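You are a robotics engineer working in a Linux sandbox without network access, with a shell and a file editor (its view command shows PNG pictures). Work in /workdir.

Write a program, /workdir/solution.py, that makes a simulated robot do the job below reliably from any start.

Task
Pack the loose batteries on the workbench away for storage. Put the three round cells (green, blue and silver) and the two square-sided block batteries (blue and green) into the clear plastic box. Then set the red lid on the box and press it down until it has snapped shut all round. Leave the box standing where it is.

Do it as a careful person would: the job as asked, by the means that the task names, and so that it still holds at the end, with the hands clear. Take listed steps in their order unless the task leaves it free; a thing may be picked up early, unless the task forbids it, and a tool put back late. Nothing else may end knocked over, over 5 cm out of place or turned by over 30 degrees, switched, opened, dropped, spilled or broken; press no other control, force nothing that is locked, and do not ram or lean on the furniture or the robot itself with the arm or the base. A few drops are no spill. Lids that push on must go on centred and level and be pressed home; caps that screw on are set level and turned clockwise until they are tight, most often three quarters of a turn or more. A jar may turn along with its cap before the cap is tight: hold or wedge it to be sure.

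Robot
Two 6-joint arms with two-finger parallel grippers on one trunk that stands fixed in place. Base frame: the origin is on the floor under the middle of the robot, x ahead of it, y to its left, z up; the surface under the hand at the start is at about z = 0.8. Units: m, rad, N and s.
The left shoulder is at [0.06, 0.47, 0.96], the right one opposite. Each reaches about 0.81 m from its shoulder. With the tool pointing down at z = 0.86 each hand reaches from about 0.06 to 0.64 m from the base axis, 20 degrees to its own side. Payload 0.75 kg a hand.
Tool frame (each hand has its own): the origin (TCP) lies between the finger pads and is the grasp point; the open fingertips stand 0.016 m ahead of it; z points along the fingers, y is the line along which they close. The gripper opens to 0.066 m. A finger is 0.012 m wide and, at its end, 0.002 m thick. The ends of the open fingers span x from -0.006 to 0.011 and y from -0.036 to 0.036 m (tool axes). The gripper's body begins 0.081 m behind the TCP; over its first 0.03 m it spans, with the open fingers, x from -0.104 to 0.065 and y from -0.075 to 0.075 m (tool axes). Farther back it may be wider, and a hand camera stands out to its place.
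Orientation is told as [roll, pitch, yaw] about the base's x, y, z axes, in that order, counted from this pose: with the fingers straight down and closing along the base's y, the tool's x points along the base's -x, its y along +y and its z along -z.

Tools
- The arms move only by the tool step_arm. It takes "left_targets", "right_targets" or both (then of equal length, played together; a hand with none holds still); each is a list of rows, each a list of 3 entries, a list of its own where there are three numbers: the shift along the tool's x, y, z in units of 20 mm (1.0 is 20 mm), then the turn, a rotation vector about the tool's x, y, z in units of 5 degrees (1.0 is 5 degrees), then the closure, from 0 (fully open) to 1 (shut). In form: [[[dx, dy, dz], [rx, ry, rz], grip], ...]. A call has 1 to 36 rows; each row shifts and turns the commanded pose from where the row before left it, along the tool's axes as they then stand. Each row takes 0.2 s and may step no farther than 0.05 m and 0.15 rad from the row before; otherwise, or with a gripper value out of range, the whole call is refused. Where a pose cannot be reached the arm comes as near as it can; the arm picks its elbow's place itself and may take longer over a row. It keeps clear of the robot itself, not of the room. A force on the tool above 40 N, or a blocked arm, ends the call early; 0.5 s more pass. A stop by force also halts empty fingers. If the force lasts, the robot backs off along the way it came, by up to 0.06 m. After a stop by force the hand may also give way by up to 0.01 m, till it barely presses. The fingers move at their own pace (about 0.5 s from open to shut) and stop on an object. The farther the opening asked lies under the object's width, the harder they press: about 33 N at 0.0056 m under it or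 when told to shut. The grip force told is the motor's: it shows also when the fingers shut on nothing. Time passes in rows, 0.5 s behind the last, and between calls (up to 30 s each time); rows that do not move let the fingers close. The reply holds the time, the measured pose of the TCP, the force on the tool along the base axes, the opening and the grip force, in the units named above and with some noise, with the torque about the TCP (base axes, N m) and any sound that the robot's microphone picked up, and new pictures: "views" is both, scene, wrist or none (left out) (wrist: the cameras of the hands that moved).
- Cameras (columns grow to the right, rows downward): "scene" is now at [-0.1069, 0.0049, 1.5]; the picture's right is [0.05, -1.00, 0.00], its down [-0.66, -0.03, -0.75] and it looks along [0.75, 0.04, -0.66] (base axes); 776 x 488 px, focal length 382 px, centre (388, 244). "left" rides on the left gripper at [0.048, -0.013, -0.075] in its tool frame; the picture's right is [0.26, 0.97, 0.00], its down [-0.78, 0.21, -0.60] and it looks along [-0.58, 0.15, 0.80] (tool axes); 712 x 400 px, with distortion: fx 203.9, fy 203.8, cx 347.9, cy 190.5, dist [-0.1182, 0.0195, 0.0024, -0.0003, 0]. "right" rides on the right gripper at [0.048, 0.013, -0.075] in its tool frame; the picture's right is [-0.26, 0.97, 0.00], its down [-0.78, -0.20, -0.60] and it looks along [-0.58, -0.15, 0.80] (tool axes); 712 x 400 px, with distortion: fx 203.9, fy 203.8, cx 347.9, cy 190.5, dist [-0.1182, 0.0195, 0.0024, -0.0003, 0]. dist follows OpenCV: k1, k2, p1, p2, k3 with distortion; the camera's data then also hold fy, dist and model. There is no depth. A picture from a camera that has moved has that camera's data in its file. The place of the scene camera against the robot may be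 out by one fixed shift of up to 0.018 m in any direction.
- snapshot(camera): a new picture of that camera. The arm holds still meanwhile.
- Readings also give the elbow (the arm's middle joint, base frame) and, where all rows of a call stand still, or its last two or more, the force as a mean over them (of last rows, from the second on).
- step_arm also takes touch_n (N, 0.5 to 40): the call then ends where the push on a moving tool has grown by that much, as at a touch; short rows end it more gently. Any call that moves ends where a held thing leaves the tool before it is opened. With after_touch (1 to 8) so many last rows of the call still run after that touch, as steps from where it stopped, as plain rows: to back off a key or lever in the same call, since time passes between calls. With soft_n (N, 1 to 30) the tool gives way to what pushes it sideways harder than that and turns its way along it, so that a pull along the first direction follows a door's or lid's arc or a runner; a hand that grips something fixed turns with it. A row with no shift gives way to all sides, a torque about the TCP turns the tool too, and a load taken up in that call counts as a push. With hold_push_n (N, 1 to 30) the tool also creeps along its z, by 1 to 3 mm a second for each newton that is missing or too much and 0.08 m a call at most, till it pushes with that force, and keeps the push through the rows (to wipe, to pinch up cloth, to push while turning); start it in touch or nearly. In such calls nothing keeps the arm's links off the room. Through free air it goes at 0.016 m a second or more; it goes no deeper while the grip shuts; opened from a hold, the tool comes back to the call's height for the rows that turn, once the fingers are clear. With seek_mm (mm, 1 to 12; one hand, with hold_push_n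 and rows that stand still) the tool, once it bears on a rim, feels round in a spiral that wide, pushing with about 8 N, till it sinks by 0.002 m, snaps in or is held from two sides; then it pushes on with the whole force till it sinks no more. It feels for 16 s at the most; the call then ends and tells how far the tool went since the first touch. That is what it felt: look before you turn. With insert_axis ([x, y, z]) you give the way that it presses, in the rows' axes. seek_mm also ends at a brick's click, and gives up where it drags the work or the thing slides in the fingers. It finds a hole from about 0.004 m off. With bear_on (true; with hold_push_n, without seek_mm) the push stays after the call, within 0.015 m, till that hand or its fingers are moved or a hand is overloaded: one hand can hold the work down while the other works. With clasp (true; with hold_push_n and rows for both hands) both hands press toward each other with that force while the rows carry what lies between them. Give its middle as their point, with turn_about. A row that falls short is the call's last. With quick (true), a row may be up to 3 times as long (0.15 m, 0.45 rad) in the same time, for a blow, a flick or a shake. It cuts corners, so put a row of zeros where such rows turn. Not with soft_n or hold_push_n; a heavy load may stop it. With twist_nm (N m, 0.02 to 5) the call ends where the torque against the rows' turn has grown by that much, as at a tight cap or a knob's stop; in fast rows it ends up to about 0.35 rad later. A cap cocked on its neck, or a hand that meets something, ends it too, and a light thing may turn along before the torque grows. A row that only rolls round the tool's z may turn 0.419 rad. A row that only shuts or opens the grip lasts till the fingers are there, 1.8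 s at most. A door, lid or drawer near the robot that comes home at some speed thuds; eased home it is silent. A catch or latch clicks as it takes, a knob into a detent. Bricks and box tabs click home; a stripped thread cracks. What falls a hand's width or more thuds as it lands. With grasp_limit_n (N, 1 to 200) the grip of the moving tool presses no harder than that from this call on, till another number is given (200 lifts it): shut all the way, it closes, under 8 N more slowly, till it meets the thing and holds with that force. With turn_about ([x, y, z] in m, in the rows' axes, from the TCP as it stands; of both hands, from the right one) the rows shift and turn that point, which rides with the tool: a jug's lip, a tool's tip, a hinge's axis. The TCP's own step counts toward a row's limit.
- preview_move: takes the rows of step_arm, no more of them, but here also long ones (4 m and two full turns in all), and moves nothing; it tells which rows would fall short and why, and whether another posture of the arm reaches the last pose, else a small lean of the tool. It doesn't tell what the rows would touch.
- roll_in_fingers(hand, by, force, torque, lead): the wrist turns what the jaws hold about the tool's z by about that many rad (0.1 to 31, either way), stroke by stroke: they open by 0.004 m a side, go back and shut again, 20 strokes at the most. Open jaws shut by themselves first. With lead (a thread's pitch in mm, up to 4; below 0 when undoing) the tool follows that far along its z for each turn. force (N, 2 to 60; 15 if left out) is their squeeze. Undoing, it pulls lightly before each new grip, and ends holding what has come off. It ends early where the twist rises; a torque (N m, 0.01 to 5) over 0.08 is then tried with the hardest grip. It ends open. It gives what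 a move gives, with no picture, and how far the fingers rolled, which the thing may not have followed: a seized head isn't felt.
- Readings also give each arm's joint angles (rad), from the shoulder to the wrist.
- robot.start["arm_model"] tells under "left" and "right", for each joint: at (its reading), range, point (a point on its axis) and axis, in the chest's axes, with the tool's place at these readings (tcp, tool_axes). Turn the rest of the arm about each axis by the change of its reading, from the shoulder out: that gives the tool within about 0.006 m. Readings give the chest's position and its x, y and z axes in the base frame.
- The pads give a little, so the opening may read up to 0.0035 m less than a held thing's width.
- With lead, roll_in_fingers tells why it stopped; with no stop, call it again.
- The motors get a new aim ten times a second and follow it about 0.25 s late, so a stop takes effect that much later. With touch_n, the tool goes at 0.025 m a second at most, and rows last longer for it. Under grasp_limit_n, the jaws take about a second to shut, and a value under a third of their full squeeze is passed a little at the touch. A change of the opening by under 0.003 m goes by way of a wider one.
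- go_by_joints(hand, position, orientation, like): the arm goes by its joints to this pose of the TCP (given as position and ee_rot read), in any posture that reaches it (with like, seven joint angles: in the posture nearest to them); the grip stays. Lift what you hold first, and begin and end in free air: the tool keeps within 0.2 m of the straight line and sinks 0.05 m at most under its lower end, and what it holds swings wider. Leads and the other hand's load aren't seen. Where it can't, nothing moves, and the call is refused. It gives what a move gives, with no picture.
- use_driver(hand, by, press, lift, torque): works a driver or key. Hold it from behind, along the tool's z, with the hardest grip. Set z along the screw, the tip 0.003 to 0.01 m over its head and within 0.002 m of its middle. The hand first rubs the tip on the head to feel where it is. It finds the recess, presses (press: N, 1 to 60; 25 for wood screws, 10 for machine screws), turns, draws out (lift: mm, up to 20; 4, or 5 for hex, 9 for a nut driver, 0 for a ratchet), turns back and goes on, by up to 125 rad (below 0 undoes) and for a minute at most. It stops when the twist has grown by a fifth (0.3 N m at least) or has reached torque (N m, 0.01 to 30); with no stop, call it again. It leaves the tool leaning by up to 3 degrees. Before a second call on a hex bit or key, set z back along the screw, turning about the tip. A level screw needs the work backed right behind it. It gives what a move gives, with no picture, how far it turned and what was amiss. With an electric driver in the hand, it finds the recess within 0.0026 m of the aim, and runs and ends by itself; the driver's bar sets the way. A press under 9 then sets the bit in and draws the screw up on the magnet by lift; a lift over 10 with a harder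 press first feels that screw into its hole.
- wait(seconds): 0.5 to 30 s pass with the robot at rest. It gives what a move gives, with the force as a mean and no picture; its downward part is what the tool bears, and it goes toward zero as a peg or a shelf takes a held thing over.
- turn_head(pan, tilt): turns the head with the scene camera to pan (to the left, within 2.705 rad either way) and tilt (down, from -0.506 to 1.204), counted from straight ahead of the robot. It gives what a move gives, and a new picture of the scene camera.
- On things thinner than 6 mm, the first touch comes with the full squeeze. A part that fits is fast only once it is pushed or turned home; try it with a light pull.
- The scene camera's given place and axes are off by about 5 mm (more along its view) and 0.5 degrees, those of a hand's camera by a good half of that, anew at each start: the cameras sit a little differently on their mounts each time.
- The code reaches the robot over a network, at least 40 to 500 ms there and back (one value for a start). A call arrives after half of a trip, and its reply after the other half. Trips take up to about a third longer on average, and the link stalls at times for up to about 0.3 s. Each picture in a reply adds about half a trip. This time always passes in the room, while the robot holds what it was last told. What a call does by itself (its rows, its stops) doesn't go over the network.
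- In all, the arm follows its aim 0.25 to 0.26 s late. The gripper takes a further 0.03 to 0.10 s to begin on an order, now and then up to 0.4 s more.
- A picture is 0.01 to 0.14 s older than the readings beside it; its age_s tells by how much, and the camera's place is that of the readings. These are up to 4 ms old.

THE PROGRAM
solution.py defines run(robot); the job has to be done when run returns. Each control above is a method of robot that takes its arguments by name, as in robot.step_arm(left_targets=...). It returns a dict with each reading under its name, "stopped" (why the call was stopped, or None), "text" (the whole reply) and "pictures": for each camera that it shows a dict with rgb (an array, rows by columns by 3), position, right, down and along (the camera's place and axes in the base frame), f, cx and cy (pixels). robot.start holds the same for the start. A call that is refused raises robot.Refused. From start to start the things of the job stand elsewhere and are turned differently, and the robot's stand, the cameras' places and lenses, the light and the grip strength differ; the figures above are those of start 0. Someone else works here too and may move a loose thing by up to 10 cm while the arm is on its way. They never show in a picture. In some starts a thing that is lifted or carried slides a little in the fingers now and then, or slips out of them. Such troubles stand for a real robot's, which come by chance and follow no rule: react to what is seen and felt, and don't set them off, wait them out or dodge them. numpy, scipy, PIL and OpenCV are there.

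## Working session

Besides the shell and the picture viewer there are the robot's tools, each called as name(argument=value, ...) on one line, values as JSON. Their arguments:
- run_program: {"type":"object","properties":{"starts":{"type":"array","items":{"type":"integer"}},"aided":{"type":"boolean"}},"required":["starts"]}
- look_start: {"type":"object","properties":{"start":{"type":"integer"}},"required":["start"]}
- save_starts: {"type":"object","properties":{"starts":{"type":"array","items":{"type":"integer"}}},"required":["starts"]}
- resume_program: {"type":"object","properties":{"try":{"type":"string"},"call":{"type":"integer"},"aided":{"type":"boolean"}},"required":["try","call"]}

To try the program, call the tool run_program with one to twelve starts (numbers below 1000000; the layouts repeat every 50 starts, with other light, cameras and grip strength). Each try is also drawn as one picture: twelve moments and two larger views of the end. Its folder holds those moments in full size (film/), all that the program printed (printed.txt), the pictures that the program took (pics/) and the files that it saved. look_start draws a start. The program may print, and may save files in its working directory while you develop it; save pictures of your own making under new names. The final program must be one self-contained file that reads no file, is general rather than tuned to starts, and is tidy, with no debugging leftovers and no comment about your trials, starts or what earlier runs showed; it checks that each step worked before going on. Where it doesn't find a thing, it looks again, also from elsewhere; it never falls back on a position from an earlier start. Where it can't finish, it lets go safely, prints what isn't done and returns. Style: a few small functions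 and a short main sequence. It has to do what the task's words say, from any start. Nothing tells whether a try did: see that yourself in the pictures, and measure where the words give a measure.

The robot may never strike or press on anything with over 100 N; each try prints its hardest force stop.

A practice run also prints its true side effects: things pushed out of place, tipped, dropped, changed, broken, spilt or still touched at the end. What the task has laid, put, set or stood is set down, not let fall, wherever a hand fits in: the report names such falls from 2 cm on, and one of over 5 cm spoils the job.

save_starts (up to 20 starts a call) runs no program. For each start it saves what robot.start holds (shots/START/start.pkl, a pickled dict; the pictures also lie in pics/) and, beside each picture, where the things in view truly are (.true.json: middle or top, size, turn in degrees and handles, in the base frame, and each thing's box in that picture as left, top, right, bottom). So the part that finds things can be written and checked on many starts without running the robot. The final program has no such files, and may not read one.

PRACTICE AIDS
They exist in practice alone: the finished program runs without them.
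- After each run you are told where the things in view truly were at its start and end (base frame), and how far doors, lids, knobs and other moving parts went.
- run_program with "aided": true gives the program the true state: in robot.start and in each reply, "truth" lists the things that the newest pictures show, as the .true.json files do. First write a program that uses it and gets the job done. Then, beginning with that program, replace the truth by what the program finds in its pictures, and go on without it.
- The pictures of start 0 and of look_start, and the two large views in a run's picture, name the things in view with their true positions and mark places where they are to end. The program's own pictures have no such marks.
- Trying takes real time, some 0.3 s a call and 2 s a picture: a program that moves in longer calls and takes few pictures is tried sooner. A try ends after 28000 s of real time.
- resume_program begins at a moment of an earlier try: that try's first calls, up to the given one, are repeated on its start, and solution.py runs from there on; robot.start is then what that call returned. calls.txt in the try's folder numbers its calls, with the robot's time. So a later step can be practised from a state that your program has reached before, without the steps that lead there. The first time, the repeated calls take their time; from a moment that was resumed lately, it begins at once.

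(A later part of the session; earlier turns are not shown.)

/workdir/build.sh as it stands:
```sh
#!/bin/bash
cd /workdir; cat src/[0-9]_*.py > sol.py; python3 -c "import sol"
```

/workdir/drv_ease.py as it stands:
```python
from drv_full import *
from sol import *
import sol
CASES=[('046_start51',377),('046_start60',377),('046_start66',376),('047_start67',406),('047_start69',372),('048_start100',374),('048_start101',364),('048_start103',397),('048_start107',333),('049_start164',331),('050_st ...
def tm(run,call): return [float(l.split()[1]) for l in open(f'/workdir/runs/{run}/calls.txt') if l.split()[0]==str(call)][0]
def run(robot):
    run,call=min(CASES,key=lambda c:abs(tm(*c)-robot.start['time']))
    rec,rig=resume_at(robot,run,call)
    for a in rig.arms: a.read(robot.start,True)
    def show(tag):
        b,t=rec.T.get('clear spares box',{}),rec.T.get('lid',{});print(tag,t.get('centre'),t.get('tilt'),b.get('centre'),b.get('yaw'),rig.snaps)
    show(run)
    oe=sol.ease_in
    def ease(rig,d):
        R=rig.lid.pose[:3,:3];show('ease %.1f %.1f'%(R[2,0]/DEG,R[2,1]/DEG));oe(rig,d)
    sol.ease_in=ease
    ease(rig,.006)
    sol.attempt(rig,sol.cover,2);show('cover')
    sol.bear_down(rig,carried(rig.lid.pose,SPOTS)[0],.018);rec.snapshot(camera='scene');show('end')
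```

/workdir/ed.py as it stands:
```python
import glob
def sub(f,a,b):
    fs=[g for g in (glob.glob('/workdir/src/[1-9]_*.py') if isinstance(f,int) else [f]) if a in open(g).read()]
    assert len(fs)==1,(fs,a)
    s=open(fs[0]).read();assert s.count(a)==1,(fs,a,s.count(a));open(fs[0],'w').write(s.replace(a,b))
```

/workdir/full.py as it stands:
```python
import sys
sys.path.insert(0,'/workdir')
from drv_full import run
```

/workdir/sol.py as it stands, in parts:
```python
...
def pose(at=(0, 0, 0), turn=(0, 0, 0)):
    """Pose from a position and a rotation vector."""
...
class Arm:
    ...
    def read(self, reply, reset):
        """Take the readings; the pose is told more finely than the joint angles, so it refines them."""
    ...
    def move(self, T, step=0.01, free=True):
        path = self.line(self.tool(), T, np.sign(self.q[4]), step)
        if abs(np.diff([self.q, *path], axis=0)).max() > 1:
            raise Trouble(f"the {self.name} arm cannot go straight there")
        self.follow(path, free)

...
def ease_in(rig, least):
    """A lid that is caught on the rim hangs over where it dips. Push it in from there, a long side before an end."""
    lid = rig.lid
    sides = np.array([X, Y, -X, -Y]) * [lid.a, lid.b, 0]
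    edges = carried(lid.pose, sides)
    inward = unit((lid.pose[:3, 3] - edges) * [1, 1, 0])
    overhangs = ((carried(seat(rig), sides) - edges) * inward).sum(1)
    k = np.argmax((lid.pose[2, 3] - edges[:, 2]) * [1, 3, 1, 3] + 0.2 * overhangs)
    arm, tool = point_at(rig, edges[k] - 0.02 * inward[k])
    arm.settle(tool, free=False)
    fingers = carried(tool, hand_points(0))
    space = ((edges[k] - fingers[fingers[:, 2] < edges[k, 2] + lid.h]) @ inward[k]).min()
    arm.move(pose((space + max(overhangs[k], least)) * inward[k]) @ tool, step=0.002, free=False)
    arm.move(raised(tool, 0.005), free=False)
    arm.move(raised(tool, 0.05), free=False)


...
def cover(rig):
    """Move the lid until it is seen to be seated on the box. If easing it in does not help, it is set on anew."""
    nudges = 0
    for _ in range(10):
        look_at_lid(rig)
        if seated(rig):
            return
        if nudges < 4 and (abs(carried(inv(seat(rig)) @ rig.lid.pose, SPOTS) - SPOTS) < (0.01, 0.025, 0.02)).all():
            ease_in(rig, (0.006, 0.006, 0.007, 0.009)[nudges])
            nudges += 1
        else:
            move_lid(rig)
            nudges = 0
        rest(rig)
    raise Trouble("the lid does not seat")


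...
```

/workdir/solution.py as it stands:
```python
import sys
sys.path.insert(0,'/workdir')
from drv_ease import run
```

```bash
cd /workdir; for r in 076_start60 078_start161; do echo == $r; grep -E "^  fit|PRINT|STEP|^#L|heard| w 0.0 |loc .*box" runs/$r/log.txt | sed -E 's/ q \[[^]]*\]//; s/ t [0-9.]+$//; s/ dish .*//; s/ by \[[^]]*\] \[[^]]*\]//; s/\] \[[^]]*\] F/] F/; s/\[.[0-9]+\/.*//' | cut -c1-150; done
```

```text
== 076_start60
STEP pack
    mv 3 r [ 0.2471 -0.0381  0.9169] e [ 0.5 -1.1  0.2] F [5.8, 12.3, 2.8] w 0.0
    mv 5 r [ 0.2458 -0.0372  0.887 ] e [-0.9 -0.2 -1.8] F [-0.6, -2.2, -1.6] w 0.0
    mv 6 r [ 0.2463 -0.0379  0.8725] e [-0.3 -1.  -4.2] F [6.1, 14.4, -0.1] w 0.0
    mv 7 r [ 0.247  -0.0377  0.876 ] e [ 0.4 -0.8 -0.7] F [3.9, 8.4, 0.7] w 0.0
    mv 8 r [ 0.2621 -0.0366  0.8726] e [-3.6 -1.7 -4.2] F [-2.6, -4.5, -4.2] w 0.0
    mv 9 r [ 0.2476 -0.0365  0.8819] e [1.  0.5 0.1] F [3.3, 8.8, 1.3] w 0.0
    mv 10 r [ 0.2462 -0.0394  0.9258] e [-0.5 -2.4 -1. ] F [-5.7, -12.3, -5.4] w 0.0
    mv 12 r [ 0.3259 -0.525   1.0505] e [-1.5  0.  -1.3] F [3.1, -1.7, 2.4] w 0.0
  fit 31 pic 5 red lid [ 0.3601 -0.0235  0.8685] yaw 6.9 tilt 9.8 ERR [ 2.1 -0.5  0.5] -0.1 tt 11 s0.71
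  loc 31 pic 5 clear box False 0.10 [ 0.3431 -0.027   0.8298] yaw 6.4 tilt 0.0 ERR [-13.9   1.   -0.2] -0.6 tt 0 
  fit 37 pic 7 red lid [ 0.3611 -0.0246  0.8691] yaw 6.9 tilt 10.1 ERR [ 3.1 -1.6  1.1] -0.1 tt 11 
#L  [ 1.6  4.8 38. ] dyaw 0.0 tilt 11 [0.848, 0.889] lid [0.358, -0.023, 0.868] 7.0 box [0.357, -0.028, 0.83] 7.0 0
#L  [ 1.6  4.8 38. ] dyaw 0.0 tilt 11 [0.848, 0.889] lid [0.358, -0.023, 0.868] 7.0 box [0.357, -0.028, 0.83] 7.0 0
#L  [ 1.6  4.8 38. ] dyaw 0.0 tilt 11 [0.848, 0.889] lid [0.358, -0.023, 0.868] 7.0 box [0.357, -0.028, 0.83] 7.0 0
#L  [ 1.6  4.8 38. ] dyaw 0.0 tilt 7 [0.852, 0.886] lid [0.358, -0.022, 0.869] 7.0 box [0.357, -0.027, 0.831] 7.0 0
    mv 46 r [ 0.4415 -0.0542  0.8915] e [-0.8  0.5 -2.2] F [-4.2, -2.2, -1.2] w 0.0
#L  [ 0.8 13.  35. ] dyaw -2.0 tilt 11 [0.848, 0.883] lid [0.353, -0.011, 0.865] 6.0 box [0.354, -0.024, 0.83] 8.0 0
    mv 48 r [ 0.4416 -0.0541  0.8916] e [0.1 0.1 0.1] F [3.5, 2.0, -1.1] w 0.0
#L  [ 0.8 13.  35. ] dyaw -2.0 tilt 11 [0.848, 0.883] lid [0.353, -0.011, 0.865] 6.0 box [0.354, -0.024, 0.83] 8.0 0
    mv 50 r [ 0.4416 -0.0542  0.8911] e [ 0.  -0.1 -0.5] F [5.8, 2.3, -2.6] w 0.0
#L  [ 0.8 13.  35. ] dyaw -2.0 tilt 11 [0.848, 0.883] lid [0.353, -0.011, 0.865] 6.0 box [0.354, -0.024, 0.83] 8.0 0
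PRINT 51 cover: the fingers missed the red lid
#L  [ 0.8 13.  35. ] dyaw -2.0 tilt 11 [0.848, 0.883] lid [0.353, -0.011, 0.865] 6.0 box [0.354, -0.024, 0.83] 8.0 0
  fit 72 pic 20 red lid [ 0.3547 -0.0109  0.8655] yaw 6.0 tilt 11.2 ERR [1.7 0.1 0.5] -0.0 tt 11 s0.82
  loc 72 pic 20 clear box True 0.15 [ 0.3552 -0.0252  0.8298] yaw 8.0 tilt 0.0 ERR [ 1.2 -1.2 -0.2] 0.0 tt 0 
  loc 72 pic 20 clear box True 0.15 [ 0.3552 -0.0252  0.8298] yaw 8.0 tilt 0.0 ERR [ 1.2 -1.2 -0.2] 0.0 tt 0 
    mv 73 l [0.3491 0.053  0.9119] e [-0.6 -0.3  0.8] F [3.1, -4.5, 0.4] w 0.0
    mv 74 l [0.3492 0.0524 0.8831] e [-0.5 -0.9  0. ] F [-6.8, 9.8, -4.1] w 0.0
    mv 75 l [0.3493 0.053  0.8709] e [-0.5 -0.4 -0.2] F [2.3, -3.2, 0.3] w 0.0
    mv 76 l [0.3522 0.028  0.8712] e [-0.2 -0.1  0.1] F [-3.5, 5.5, -1.5] w 0.0
    mv 77 l [0.3487 0.0506 0.8759] e [-1.1 -2.8 -0.2] F [5.0, -8.9, -0.2] w 0.0
    mv 78 l [0.3487 0.0531 0.9202] e [-1.1 -0.3 -0.9] F [-2.2, 1.7, -2.1] w 0.0
    mv 79 l [0.3308 0.5267 1.0548] e [ 0.6 -0.3 -1.5] F [4.3, -0.5, -2.5] w 0.0
  fit 97 pic 25 red lid [ 0.3576 -0.03    0.861 ] yaw 7.4 tilt 0.6 ERR [2.6 0.  0. ] -0.6 tt 0 s0.77
  loc 97 pic 25 clear box False 0.08 [ 0.3552 -0.0252  0.8298] yaw 8.0 tilt 0.0 ERR [ 0.2  3.8 -0.2] 0.0 tt 0 
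STEP cover True 97
#L cover [-0.1 -1.  31. ] dyaw 0.0 tilt 0 [0.852, 0.869] lid [0.355, -0.03, 0.861] 8.0 box [0.355, -0.029, 0.83] 8.0 0
    mv 98 r [ 0.359  -0.0275  0.9224] e [0.1 0.8 0.1] F [2.6, 3.3, -0.8] w 0.0
    mv 99 r [ 0.3596 -0.0266  0.8939] e [ 0.7  1.7 -0.3] F [1.0, 1.2, -1.8] w 0.0
  ! 100 step_arm None ['heard: snap']
    mv 100 r [ 0.3584 -0.0281  0.8803] e [ 1.5  3.1 16. ] F [-2.6, -4.5, 10.0] w 0.0
    mv 101 r [ 0.3578 -0.0284  0.9198] e [-0.6 -0.2 -0.5] F [-3.5, -5.7, -3.1] w 0.0
== 078_start161
STEP pack
    mv 3 r [ 0.3285 -0.0385  0.9144] e [ 1.7 -3.4 -2.2] F [-4.1, -5.8, -5.9] w 0.0
    mv 5 r [ 0.3265 -0.0346  0.8863] e [-0.3  0.6 -2.3] F [-3.8, -6.3, -4.5] w 0.0
    mv 6 r [ 0.3263 -0.034   0.8759] e [-0.5  1.1 -0.7] F [-3.8, -5.0, -3.4] w 0.0
    mv 7 r [ 0.3298 -0.0166  0.878 ] e [2.7 0.6 1.4] F [2.4, 1.9, -1.3] w 0.0
    mv 8 r [ 0.3265 -0.0345  0.881 ] e [-0.3  0.7 -0.6] F [6.2, 11.2, 0.2] w 0.0
    mv 9 r [ 0.3271 -0.034   0.9294] e [0.4 1.2 2.7] F [6.8, 11.9, 2.5] w 0.0
    mv 10 r [ 0.3228 -0.5274  1.0489] e [ 1.5  0.2 -2.1] F [2.0, 1.8, -3.4] w 0.0
  fit 29 pic 5 red lid [0.3226 0.0775 0.8659] yaw 88.9 tilt 9.3 ERR [ 3.6 -2.5 -0.1] -0.1 tt 9 s0.84
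  loc 29 pic 5 clear box False 0.12 [0.3234 0.0625 0.8298] yaw 89.2 tilt 0.0 ERR [  0.4 -16.5  -0.2] 0.2 tt 0 
  fit 35 pic 7 red lid [0.3229 0.0783 0.8661] yaw 88.6 tilt 9.0 ERR [ 3.9 -1.7  0.1] -0.4 tt 9 
#L  [ 0.9  4.  36. ] dyaw 0.0 tilt 9 [0.849, 0.882] lid [0.319, 0.08, 0.866] -91.0 box [0.323, 0.079, 0.83] 89.0 0
#L  [ 0.9  4.  36. ] dyaw 0.0 tilt 9 [0.849, 0.882] lid [0.319, 0.08, 0.866] -91.0 box [0.323, 0.079, 0.83] 89.0 0
#L  [ 0.9  4.  36. ] dyaw 0.0 tilt 9 [0.849, 0.882] lid [0.319, 0.08, 0.866] -91.0 box [0.323, 0.079, 0.83] 89.0 0
#L  [ 0.9  4.  36. ] dyaw 0.0 tilt 9 [0.849, 0.882] lid [0.319, 0.08, 0.866] -91.0 box [0.323, 0.079, 0.83] 89.0 0
#L  [-0.1  3.  39. ] dyaw 0.0 tilt 1 [0.859, 0.878] lid [0.32, 0.079, 0.869] -91.0 box [0.323, 0.079, 0.83] 89.0 0
#L  [-2.1  3.  43. ] dyaw 2.0 tilt 12 [0.845, 0.9] lid [0.319, 0.077, 0.873] -89.0 box [0.322, 0.079, 0.83] 89.0 0
#L  [-2.1  3.  43. ] dyaw 2.0 tilt 12 [0.846, 0.9] lid [0.319, 0.077, 0.873] -89.0 box [0.322, 0.079, 0.83] 89.0 0
#L  [-2.1  3.  43. ] dyaw 2.0 tilt 12 [0.845, 0.9] lid [0.319, 0.077, 0.873] -89.0 box [0.322, 0.079, 0.83] 89.0 0
#L  [-3.1  3.9 89. ] dyaw 1.0 tilt 8 [0.898, 0.94] lid [0.319, 0.076, 0.919] -90.0 box [0.323, 0.079, 0.83] 89.0 0
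#L  [-18.    2.7  86. ] dyaw 1.0 tilt 8 [0.895, 0.937] lid [0.32, 0.061, 0.916] -90.0 box [0.323, 0.079, 0.83] 89.0 0
  fit 64 pic 21 red lid [0.3231 0.0583 0.9173] yaw 89.7 tilt 8.2 ERR [ 3.1 -2.7  0.3] -0.3 tt 9 s0.59
  loc 64 pic 21 clear box False 0.18 [0.3234 0.0625 0.8298] yaw 89.2 tilt 0.0 ERR [  0.4 -16.5  -0.2] 0.2 tt 0 
#L  [-19.1   5.7  52. ] dyaw 1.0 tilt 5 [0.866, 0.898] lid [0.317, 0.06, 0.882] -90.0 box [0.323, 0.079, 0.83] 89.0 0
  fit 72 pic 25 red lid [0.3208 0.0583 0.8828] yaw 89.3 tilt 4.6 ERR [ 3.8 -2.7  0.8] -0.7 tt 5 s0.61
#L  [-18.1   6.7  51. ] dyaw 1.0 tilt 5 [0.865, 0.898] lid [0.316, 0.061, 0.881] -90.0 box [0.323, 0.079, 0.83] 89.0 0
#L  [-18.1   6.7  52. ] dyaw 1.0 tilt 5 [0.866, 0.898] lid [0.316, 0.061, 0.882] -90.0 box [0.323, 0.079, 0.83] 89.0 0
#L  [-18.1   6.7  44. ] dyaw 1.0 tilt 5 [0.857, 0.89] lid [0.316, 0.061, 0.874] -90.0 box [0.323, 0.079, 0.83] 89.0 0
#L  [-12.1   6.8  44. ] dyaw 0.0 tilt 5 [0.858, 0.89] lid [0.316, 0.067, 0.874] -91.0 box [0.323, 0.079, 0.83] 89.0 0
#L  [-12.1   7.8  45. ] dyaw 0.0 tilt 6 [0.857, 0.893] lid [0.315, 0.067, 0.875] -91.0 box [0.323, 0.079, 0.83] 89.0 0
#L  [-12.1   4.8  50. ] dyaw -2.0 tilt 1 [0.87, 0.89] lid [0.318, 0.067, 0.88] -93.0 box [0.323, 0.079, 0.83] 89.0 0
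#L  [-12.    1.8  48. ] dyaw -2.0 tilt 5 [0.863, 0.893] lid [0.321, 0.067, 0.878] -93.0 box [0.323, 0.079, 0.83] 89.0 0
#L  [-15.1   5.7  40. ] dyaw 0.0 tilt 11 [0.844, 0.896] lid [0.317, 0.064, 0.87] -91.0 box [0.323, 0.079, 0.83] 89.0 0
  fit 110 pic 38 red lid [0.3209 0.0618 0.8702] yaw 89.0 tilt 10.6 ERR [ 3.9 -2.2  0.2] 0.0 tt 11 s0.82
  loc 110 pic 38 clear box False 0.08 [0.3234 0.0625 0.8298] yaw 89.2 tilt 0.0 ERR [  0.4 -16.5  -0.2] 0.2 tt 0 
    mv 112 l [0.254  0.0622 0.9192] e [-0.3  1.3 -0.5] F [-4.0, 7.8, -5.6] w 0.0
    mv 113 l [0.255  0.0596 0.8914] e [ 0.7 -1.3 -0.2] F [3.0, -3.9, -1.1] w 0.0
    mv 114 l [0.2543 0.0611 0.8794] e [-0.   0.2 -0.3] F [-4.3, 5.7, -4.3] w 0.0
    mv 115 l [0.2715 0.06   0.8801] e [-2.2 -0.4  0.4] F [1.8, -4.3, -0.6] w 0.0
    mv 116 l [0.2536 0.0606 0.8857] e [-0.7 -0.4  1.1] F [-1.4, 2.6, -2.1] w 0.0
    mv 117 l [0.2541 0.0606 0.9312] e [-0.2 -0.3  1.5] F [0.2, -1.3, -0.5] w 0.0
    mv 118 l [0.3343 0.5241 1.0569] e [ 0.9  0.9 -0.5] F [7.5, 2.4, 1.9] w 0.0
  fit 136 pic 43 red lid [0.3248 0.0587 0.868 ] yaw 87.7 tilt 9.3 ERR [ 3.8 -2.3  0. ] -0.3 tt 9 s0.83
  loc 136 pic 43 clear box True 0.12 [0.3277 0.0765 0.8298] yaw 89.5 tilt 0.0 ERR [ 3.7 -1.5 -0.2] -0.5 tt 0 
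  loc 136 pic 43 clear box True 0.12 [0.3277 0.0765 0.8298] yaw 89.5 tilt 0.0 ERR [ 3.7 -1.5 -0.2] -0.5 tt 0 
  fit 142 pic 45 red lid [0.3252 0.0585 0.8681] yaw 87.6 tilt 10.2 ERR [ 4.2 -2.5  0.1] -0.4 tt 9 
#L  [-17.   3.  38.] dyaw -2.0 tilt 9 [0.845, 0.891] lid [0.321, 0.061, 0.868] -92.0 box [0.324, 0.078, 0.83] 90.0 0
#L  [-17.   3.  38.] dyaw -2.0 tilt 9 [0.845, 0.891] lid [0.321, 0.061, 0.868] -92.0 box [0.324, 0.078, 0.83] 90.0 0
#L  [-17.   3.  38.] dyaw -2.0 tilt 9 [0.845, 0.891] lid [0.321, 0.061, 0.868] -92.0 box [0.324, 0.078, 0.83] 90.0 0
#L  [-22.  -1.  44.] dyaw -5.0 tilt 13 [0.844, 0.903] lid [0.325, 0.056, 0.874] -95.0 box [0.324, 0.078, 0.83] 90.0 0
#L  [-21.  -5.  66.] dyaw -11.0 tilt 13 [0.865, 0.926] lid [0.329, 0.057, 0.896] -101.0 box [0.324, 0.078, 0.83] 90.0 0
#L  [-21.  -5.  65.] dyaw -11.0 tilt 13 [0.865, 0.925] lid [0.329, 0.057, 0.895] -101.0 box [0.324, 0.078, 0.83] 90.0 0
#L  [-21.  -5.  65.] dyaw -11.0 tilt 13 [0.865, 0.925] lid [0.329, 0.057, 0.895] -101.0 box [0.324, 0.078, 0.83] 90.0 0
#L  [-17. -11. 107.] dyaw -11.0 tilt 13 [0.914, 0.96] lid [0.335, 0.061, 0.937] -101.0 box [0.324, 0.078, 0.83] 90.0 0
#L  [  0. -13. 103.] dyaw -9.0 tilt 13 [0.91, 0.956] lid [0.337, 0.078, 0.933] -99.0 box [0.324, 0.078, 0.83] 90.0 0
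  fit 169 pic 58 red lid [0.34   0.0765 0.9337] yaw 80.8 tilt 12.7 ERR [ 3.  -2.5 -0.3] -0.2 tt 13 s0.50
  loc 169 pic 58 clear box True 0.32 [0.3274 0.0768 0.8298] yaw 89.6 tilt 0.0 ERR [ 3.4 -1.2 -0.2] -0.4 tt 0 
#L  [ 5.  4. 51.] dyaw 0.0 tilt 5 [0.866, 0.897] lid [0.32, 0.083, 0.881] -90.0 box [0.324, 0.078, 0.83] 90.0 0
  fit 177 pic 62 red lid [0.3229 0.0818 0.8823] yaw 89.8 tilt 4.2 ERR [ 2.9 -2.2  0.3] -0.2 tt 5 s0.61
#L  [ 4.  4. 50.] dyaw 0.0 tilt 5 [0.864, 0.896] lid [0.32, 0.082, 0.88] -90.0 box [0.324, 0.078, 0.83] 90.0 0
#L  [ 5.  4. 52.] dyaw -1.0 tilt 5 [0.865, 0.898] lid [0.32, 0.083, 0.882] -91.0 box [0.324, 0.078, 0.83] 90.0 0
#L  [ 5.  4. 55.] dyaw -1.0 tilt 5 [0.869, 0.901] lid [0.32, 0.083, 0.885] -91.0 box [0.324, 0.078, 0.83] 90.0 0
#L  [ 5.  4. 55.] dyaw -1.0 tilt 5 [0.868, 0.901] lid [0.32, 0.083, 0.885] -91.0 box [0.324, 0.078, 0.83] 90.0 0
#L  [ 5.  5. 52.] dyaw -1.0 tilt 5 [0.866, 0.898] lid [0.319, 0.083, 0.882] -91.0 box [0.324, 0.078, 0.83] 90.0 0
#L  [ 6.  4. 44.] dyaw -1.0 tilt 5 [0.859, 0.89] lid [0.32, 0.084, 0.874] -91.0 box [0.324, 0.078, 0.83] 90.0 0
#L  [ 3.  3. 44.] dyaw -1.0 tilt 5 [0.858, 0.889] lid [0.319, 0.078, 0.874] -91.0 box [0.322, 0.075, 0.83] 90.0 0
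#L  [ 2.  4. 47.] dyaw -1.0 tilt 7 [0.86, 0.894] lid [0.318, 0.077, 0.877] -91.0 box [0.322, 0.075, 0.83] 90.0 0
#L  [ 4.1  3.9 44. ] dyaw 1.0 tilt 6 [0.856, 0.892] lid [0.318, 0.079, 0.874] -88.0 box [0.322, 0.075, 0.83] 91.0 0
#L  [ 3.  -0.1 43. ] dyaw 1.0 tilt 4 [0.858, 0.888] lid [0.322, 0.078, 0.873] -88.0 box [0.322, 0.075, 0.83] 91.0 0
#L  [ 3.   0.9 42. ] dyaw 0.0 tilt 6 [0.853, 0.891] lid [0.321, 0.078, 0.872] -89.0 box [0.322, 0.075, 0.83] 91.0 0
#L  [ 1.  2. 37.] dyaw 0.0 tilt 7 [0.848, 0.885] lid [0.32, 0.076, 0.867] -89.0 box [0.322, 0.075, 0.83] 91.0 0
  fit 223 pic 79 red lid [0.3236 0.0747 0.8664] yaw 90.4 tilt 7.5 ERR [ 3.6 -1.3 -0.6] -0.6 tt 7 s0.83
  loc 223 pic 79 clear box True 0.12 [0.3243 0.074  0.8298] yaw 90.3 tilt 0.0 ERR [ 2.3 -1.  -0.2] -0.7 tt 0 
  loc 223 pic 79 clear box True 0.12 [0.3243 0.074  0.8298] yaw 90.3 tilt 0.0 ERR [ 2.3 -1.  -0.2] -0.7 tt 0 
    mv 225 l [0.2583 0.0712 0.9141] e [ 1.2  0.6 -1.5] F [-1.8, 6.7, -3.9] w 0.0
    mv 226 l [0.2581 0.0702 0.8871] e [ 1.  -0.4 -0.5] F [0.4, -0.5, -3.4] w 0.0
    mv 227 l [0.2571 0.0708 0.8754] e [-0.1  0.2 -0.2] F [-4.2, 7.2, -4.1] w 0.0
    mv 228 l [0.2736 0.0699 0.8756] e [-3.1 -1.  -0.1] F [-4.4, 4.1, -2.6] w 0.0
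    mv 229 l [0.2585 0.0699 0.8812] e [ 1.4 -0.7  0.6] F [4.7, -8.3, 0.2] w 0.0
    mv 230 l [0.2568 0.0706 0.9269] e [-0.3 -0.   1.3] F [0.9, -2.0, -0.5] w 0.0
    mv 231 l [0.3332 0.5218 1.0576] e [-0.2 -1.4  0.2] F [4.7, -0.5, 1.2] w 0.0
  fit 249 pic 84 red lid [0.3284 0.0734 0.8608] yaw 90.5 tilt 0.3 ERR [ 3.4 -1.6 -0.2] -0.5 tt 0 s0.84
  loc 249 pic 84 clear box False 0.07 [0.3243 0.074  0.8298] yaw 90.3 tilt 0.0 ERR [-0.7 -1.  -0.2] -0.7 tt 0 
STEP cover True 249
#L cover [ 0.  0. 31.] dyaw 0.0 tilt 0 [0.852, 0.869] lid [0.325, 0.075, 0.861] -89.0 box [0.325, 0.075, 0.83] 91.0 0
    mv 250 l [0.3307 0.0708 0.9201] e [ 0.3  0.3 -1.7] F [-1.3, 0.6, -3.2] w 0.0
    mv 251 l [0.3301 0.0709 0.8934] e [-0.2  0.4 -0.4] F [-0.3, 2.2, -2.5] w 0.0
  ! 252 step_arm None ['heard: snap']
    mv 252 l [0.3293 0.0703 0.8798] e [ 0.9 -3.2 16. ] F [3.3, -2.5, 16.0] w 0.0
    mv 253 l [0.3293 0.07   0.9225] e [ 0.  -0.3  2.7] F [1.6, -2.1, 0.5] w 0.0
```

```bash
cd /workdir && python3 - <<'E'
from ed import sub
sub(0,'''    arm.move(pose((space + max(overhangs[k], least)) * inward[k]) @ tool, step=0.002, free=False)
''','''    excess = max(least - overhangs[k], 0)
    arm.move(pose((space + overhangs[k] + excess) * inward[k]) @ tool, step=0.002, free=False)
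    rig.box.pose = pose(excess * inward[k]) @ rig.box.pose
''')
sub(0,'''    """A lid that is caught on the rim hangs over where it dips. Push it in from there, a long side before an end."""
''','''    """A lid that is caught on the rim hangs over where it dips. Push it in from there, a long side before an end.

    Once the lid's skirt meets the rim, the box goes along for what is left of the push.
    """
''')
sub(0,"< (0.01, 0.025, 0.02)).all()","< (0.013, 0.025, 0.02)).all()")
s=open('drv_ease.py').read()
s=s.replace("    ease(rig,.006)\n","")
open('drv_ease.py','w').write(s)
E
./build.sh; python3 -c "import sol,drv_ease"; tail -8 drv_ease.py
```

```text
        b,t=rec.T.get('clear spares box',{}),rec.T.get('lid',{});print(tag,t.get('centre'),t.get('tilt'),b.get('centre'),b.get('yaw'),rig.snaps)
    show(run)
    oe=sol.ease_in
    def ease(rig,d):
        R=rig.lid.pose[:3,:3];show('ease %.1f %.1f'%(R[2,0]/DEG,R[2,1]/DEG));oe(rig,d)
    sol.ease_in=ease
    sol.attempt(rig,sol.cover,2);show('cover')
    sol.bear_down(rig,carried(rig.lid.pose,SPOTS)[0],.018);rec.snapshot(camera='scene');show('end')
```

resume_program(try="050_start161", call=370, aided=true)

```text
start 161: the program ran to its end; ended at 895 s after 52 calls; force stops 0; side effects: none; picture: runs/079_start161/film.png
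truly, at the start (base frame, m): green rechargeable cell middle [0.4, 0.2, 0.807], turned 0.0 degrees; clear spares box middle [0.322, 0.068, 0.83], turned 90.0 degrees; blue rechargeable cell middle [0.34, 0.2, 0.807], turned 0.0 degrees; silver rechargeable cell middle [0.28, 0.2, 0.807], turned 0.0 degrees; block battery middle [0.461, 0.194, 0.824], turned -19.0 degrees; block battery middle [0.437, 0.024, 0.824], turned -83.0 degrees; lid middle [0.31, -0.14, 0.85], turned -90.0 degrees; steel parts dish middle [0.31, -0.14, 0.821], turned -90.0 degrees; large nut middle [0.488, -0.09, 0.803], turned -90.0 degrees; red spare board middle [0.5, 0.195, 0.804], turned -79.0 degrees; large washer middle [0.503, -0.125, 0.801], turned -10.0 degrees; wing nut middle [0.508, -0.165, 0.807], turned -50.0 degrees; touch stylus middle [0.581, 0.331, 0.804], turned 104.0 degrees; soldering iron cord middle [0.528, 0.055, 0.808]; marker pen middle [0.56, 0.43, 0.809], turned -20.0 degrees; brass wool tip cleaner middle [0.56, -0.115, 0.814], turned -90.0 degrees
truly, at the end (base frame, m): clear spares box middle [0.326, 0.066, 0.83], turned 89.0 degrees; lid middle [0.326, 0.066, 0.859], turned -91.0 degrees; soldering iron cord middle [0.528, 0.055, 0.808]; steel parts dish middle [0.31, -0.14, 0.821], turned -90.0 degrees; red spare board middle [0.5, 0.195, 0.804], turned -79.0 degrees; large nut middle [0.488, -0.09, 0.803], turned -90.0 degrees; large washer middle [0.503, -0.125, 0.801], turned -10.0 degrees; brass wool tip cleaner middle [0.56, -0.115, 0.814], turned -90.0 degrees; wing nut middle [0.508, -0.165, 0.807], turned -50.0 degrees; heat dial middle [0.63, 0.1, 0.83], turned to -125.0 degrees (shut -125.0, open 125.0); purple spare board middle [0.495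, -0.405, 0.804], turned -113.0 degrees; soldering iron middle [0.65, -0.035, 0.838], turned 90.0 degrees; soldering station switch middle [0.634, 0.138, 0.827], turned to -10.0 degrees (shut -10.0, open 10.0); pliers middle [0.581, -0.471, 0.807], turned 2.0 degrees; iron stand middle [0.661, -0.035, 0.827], turned -90.0 degrees; cross screwdriver middle [0.64, 0.255, 0.815], turned -6.0 degrees
truly, parts that move: heat dial turns from -125 (shut) to 125 (open) degrees: -125 at the start, -125 to -125 on the way, -125 at the end; soldering station switch turns from -10 (shut) to 10 (open) degrees: -10 at the start, -10 to -10 on the way, -10 at the end
050_start161 None None [0.323, 0.068, 0.83] 89.0 0
ease 0.2 -9.3 [0.317, 0.068, 0.866] 10 [0.323, 0.068, 0.83] 89.0 0
cover [0.325, 0.068, 0.861] 0 [0.325, 0.068, 0.83] 89.0 0
end [0.326, 0.066, 0.859] 0 [0.326, 0.066, 0.83] 89.0 1
```

resume_program(try="046_start60", call=377, aided=true)

```text
start 60: the program ran to its end; ended at 933 s after 53 calls; force stops 0; side effects: none; picture: runs/080_start60/film.png
truly, at the start (base frame, m): green rechargeable cell middle [0.45, 0.15, 0.807], turned 0.0 degrees; clear spares box middle [0.335, -0.028, 0.83], turned 7.0 degrees; blue rechargeable cell middle [0.39, 0.15, 0.807], turned 0.0 degrees; silver rechargeable cell middle [0.33, 0.15, 0.807], turned 0.0 degrees; block battery middle [0.465, 0.066, 0.824], turned -55.0 degrees; block battery middle [0.498, -0.162, 0.824], turned 70.0 degrees; lid middle [0.36, -0.19, 0.85], turned -90.0 degrees; steel parts dish middle [0.36, -0.19, 0.821], turned -90.0 degrees; red spare board middle [0.55, 0.145, 0.804], turned -79.0 degrees; touch stylus middle [0.631, 0.281, 0.804], turned 104.0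 degrees; large nut middle [0.538, -0.14, 0.803], turned -90.0 degrees; soldering iron cord middle [0.578, 0.005, 0.808]; large washer middle [0.553, -0.175, 0.801], turned -10.0 degrees; wing nut middle [0.558, -0.215, 0.807], turned -50.0 degrees; marker pen middle [0.61, 0.38, 0.809], turned -20.0 degrees; cross screwdriver middle [0.69, 0.205, 0.815], turned -6.0 degrees
truly, at the end (base frame, m): clear spares box middle [0.347, -0.033, 0.83], turned 7.0 degrees; lid middle [0.347, -0.033, 0.861], turned 7.0 degrees; steel parts dish middle [0.361, -0.186, 0.821], turned -89.0 degrees; large nut middle [0.538, -0.14, 0.803], turned -90.0 degrees; soldering iron cord middle [0.578, 0.005, 0.808]; large washer middle [0.553, -0.175, 0.801], turned -10.0 degrees; red spare board middle [0.55, 0.145, 0.804], turned -79.0 degrees; wing nut middle [0.558, -0.215, 0.807], turned -50.0 degrees; brass wool tip cleaner middle [0.61, -0.165, 0.814], turned -90.0 degrees; black spare board middle [0.545, 0.455, 0.804], turned -116.0 degrees; soldering iron middle [0.7, -0.085, 0.838], turned 90.0 degrees; heat dial middle [0.68, 0.05, 0.83], turned to -125.0 degrees (shut -125.0, open 125.0); soldering station switch middle [0.684, 0.088, 0.827], turned to -10.0 degrees (shut -10.0, open 10.0); circuit board with a cold joint middle [0.6, -0.28, 0.806], turned -84.0 degrees; solder reel middle [0.695, -0.165, 0.813], turned -77.0 degrees; iron stand middle [0.711, -0.085, 0.827], turned -90.0 degrees
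truly, parts that move: heat dial turns from -125 (shut) to 125 (open) degrees: -125 at the start, -125 to -125 on the way, -125 at the end; soldering station switch turns from -10 (shut) to 10 (open) degrees: -10 at the start, -10 to -10 on the way, -10 at the end
046_start60 None None [0.346, -0.029, 0.83] 7.0 0
ease -2.2 -9.5 [0.347, -0.024, 0.868] 11 [0.346, -0.029, 0.83] 7.0 0
cover [0.347, -0.034, 0.861] 0 [0.347, -0.034, 0.83] 7.0 1
end [0.347, -0.033, 0.861] 0 [0.347, -0.033, 0.83] 7.0 1
```

```bash
cd /workdir && cp full.py solution.py && python3 -c "import solution" && cat sm.py | head -30
```

```text
import sys,glob,re
# summary of a batch: sm.py RUN
for d in sorted(glob.glob(f'runs/{sys.argv[1]}_start*'),key=lambda d:int(d.split('start')[1])):
    L=open(d+'/log.txt').read().split('\n');o=[]
    for l in L:
        if l.startswith('STEP'): w=l.split();o.append(f'{w[1]}{"" if w[2]=="True" else "-FAIL"}@{w[3]}')
        elif l.startswith('PRINT'): o.append('<'+l[6:90]+'>')
        elif l.startswith('  !') and 'heard' in l: o.append(l.split()[1]+':'+','.join(re.findall(r'heard: ([\w, ]+)',l)))
    b=[l for l in L if l.startswith('#L')]
    print(d[5:],*o,re.sub(' +',' ',b[-1][8:60]) if b else '')
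```

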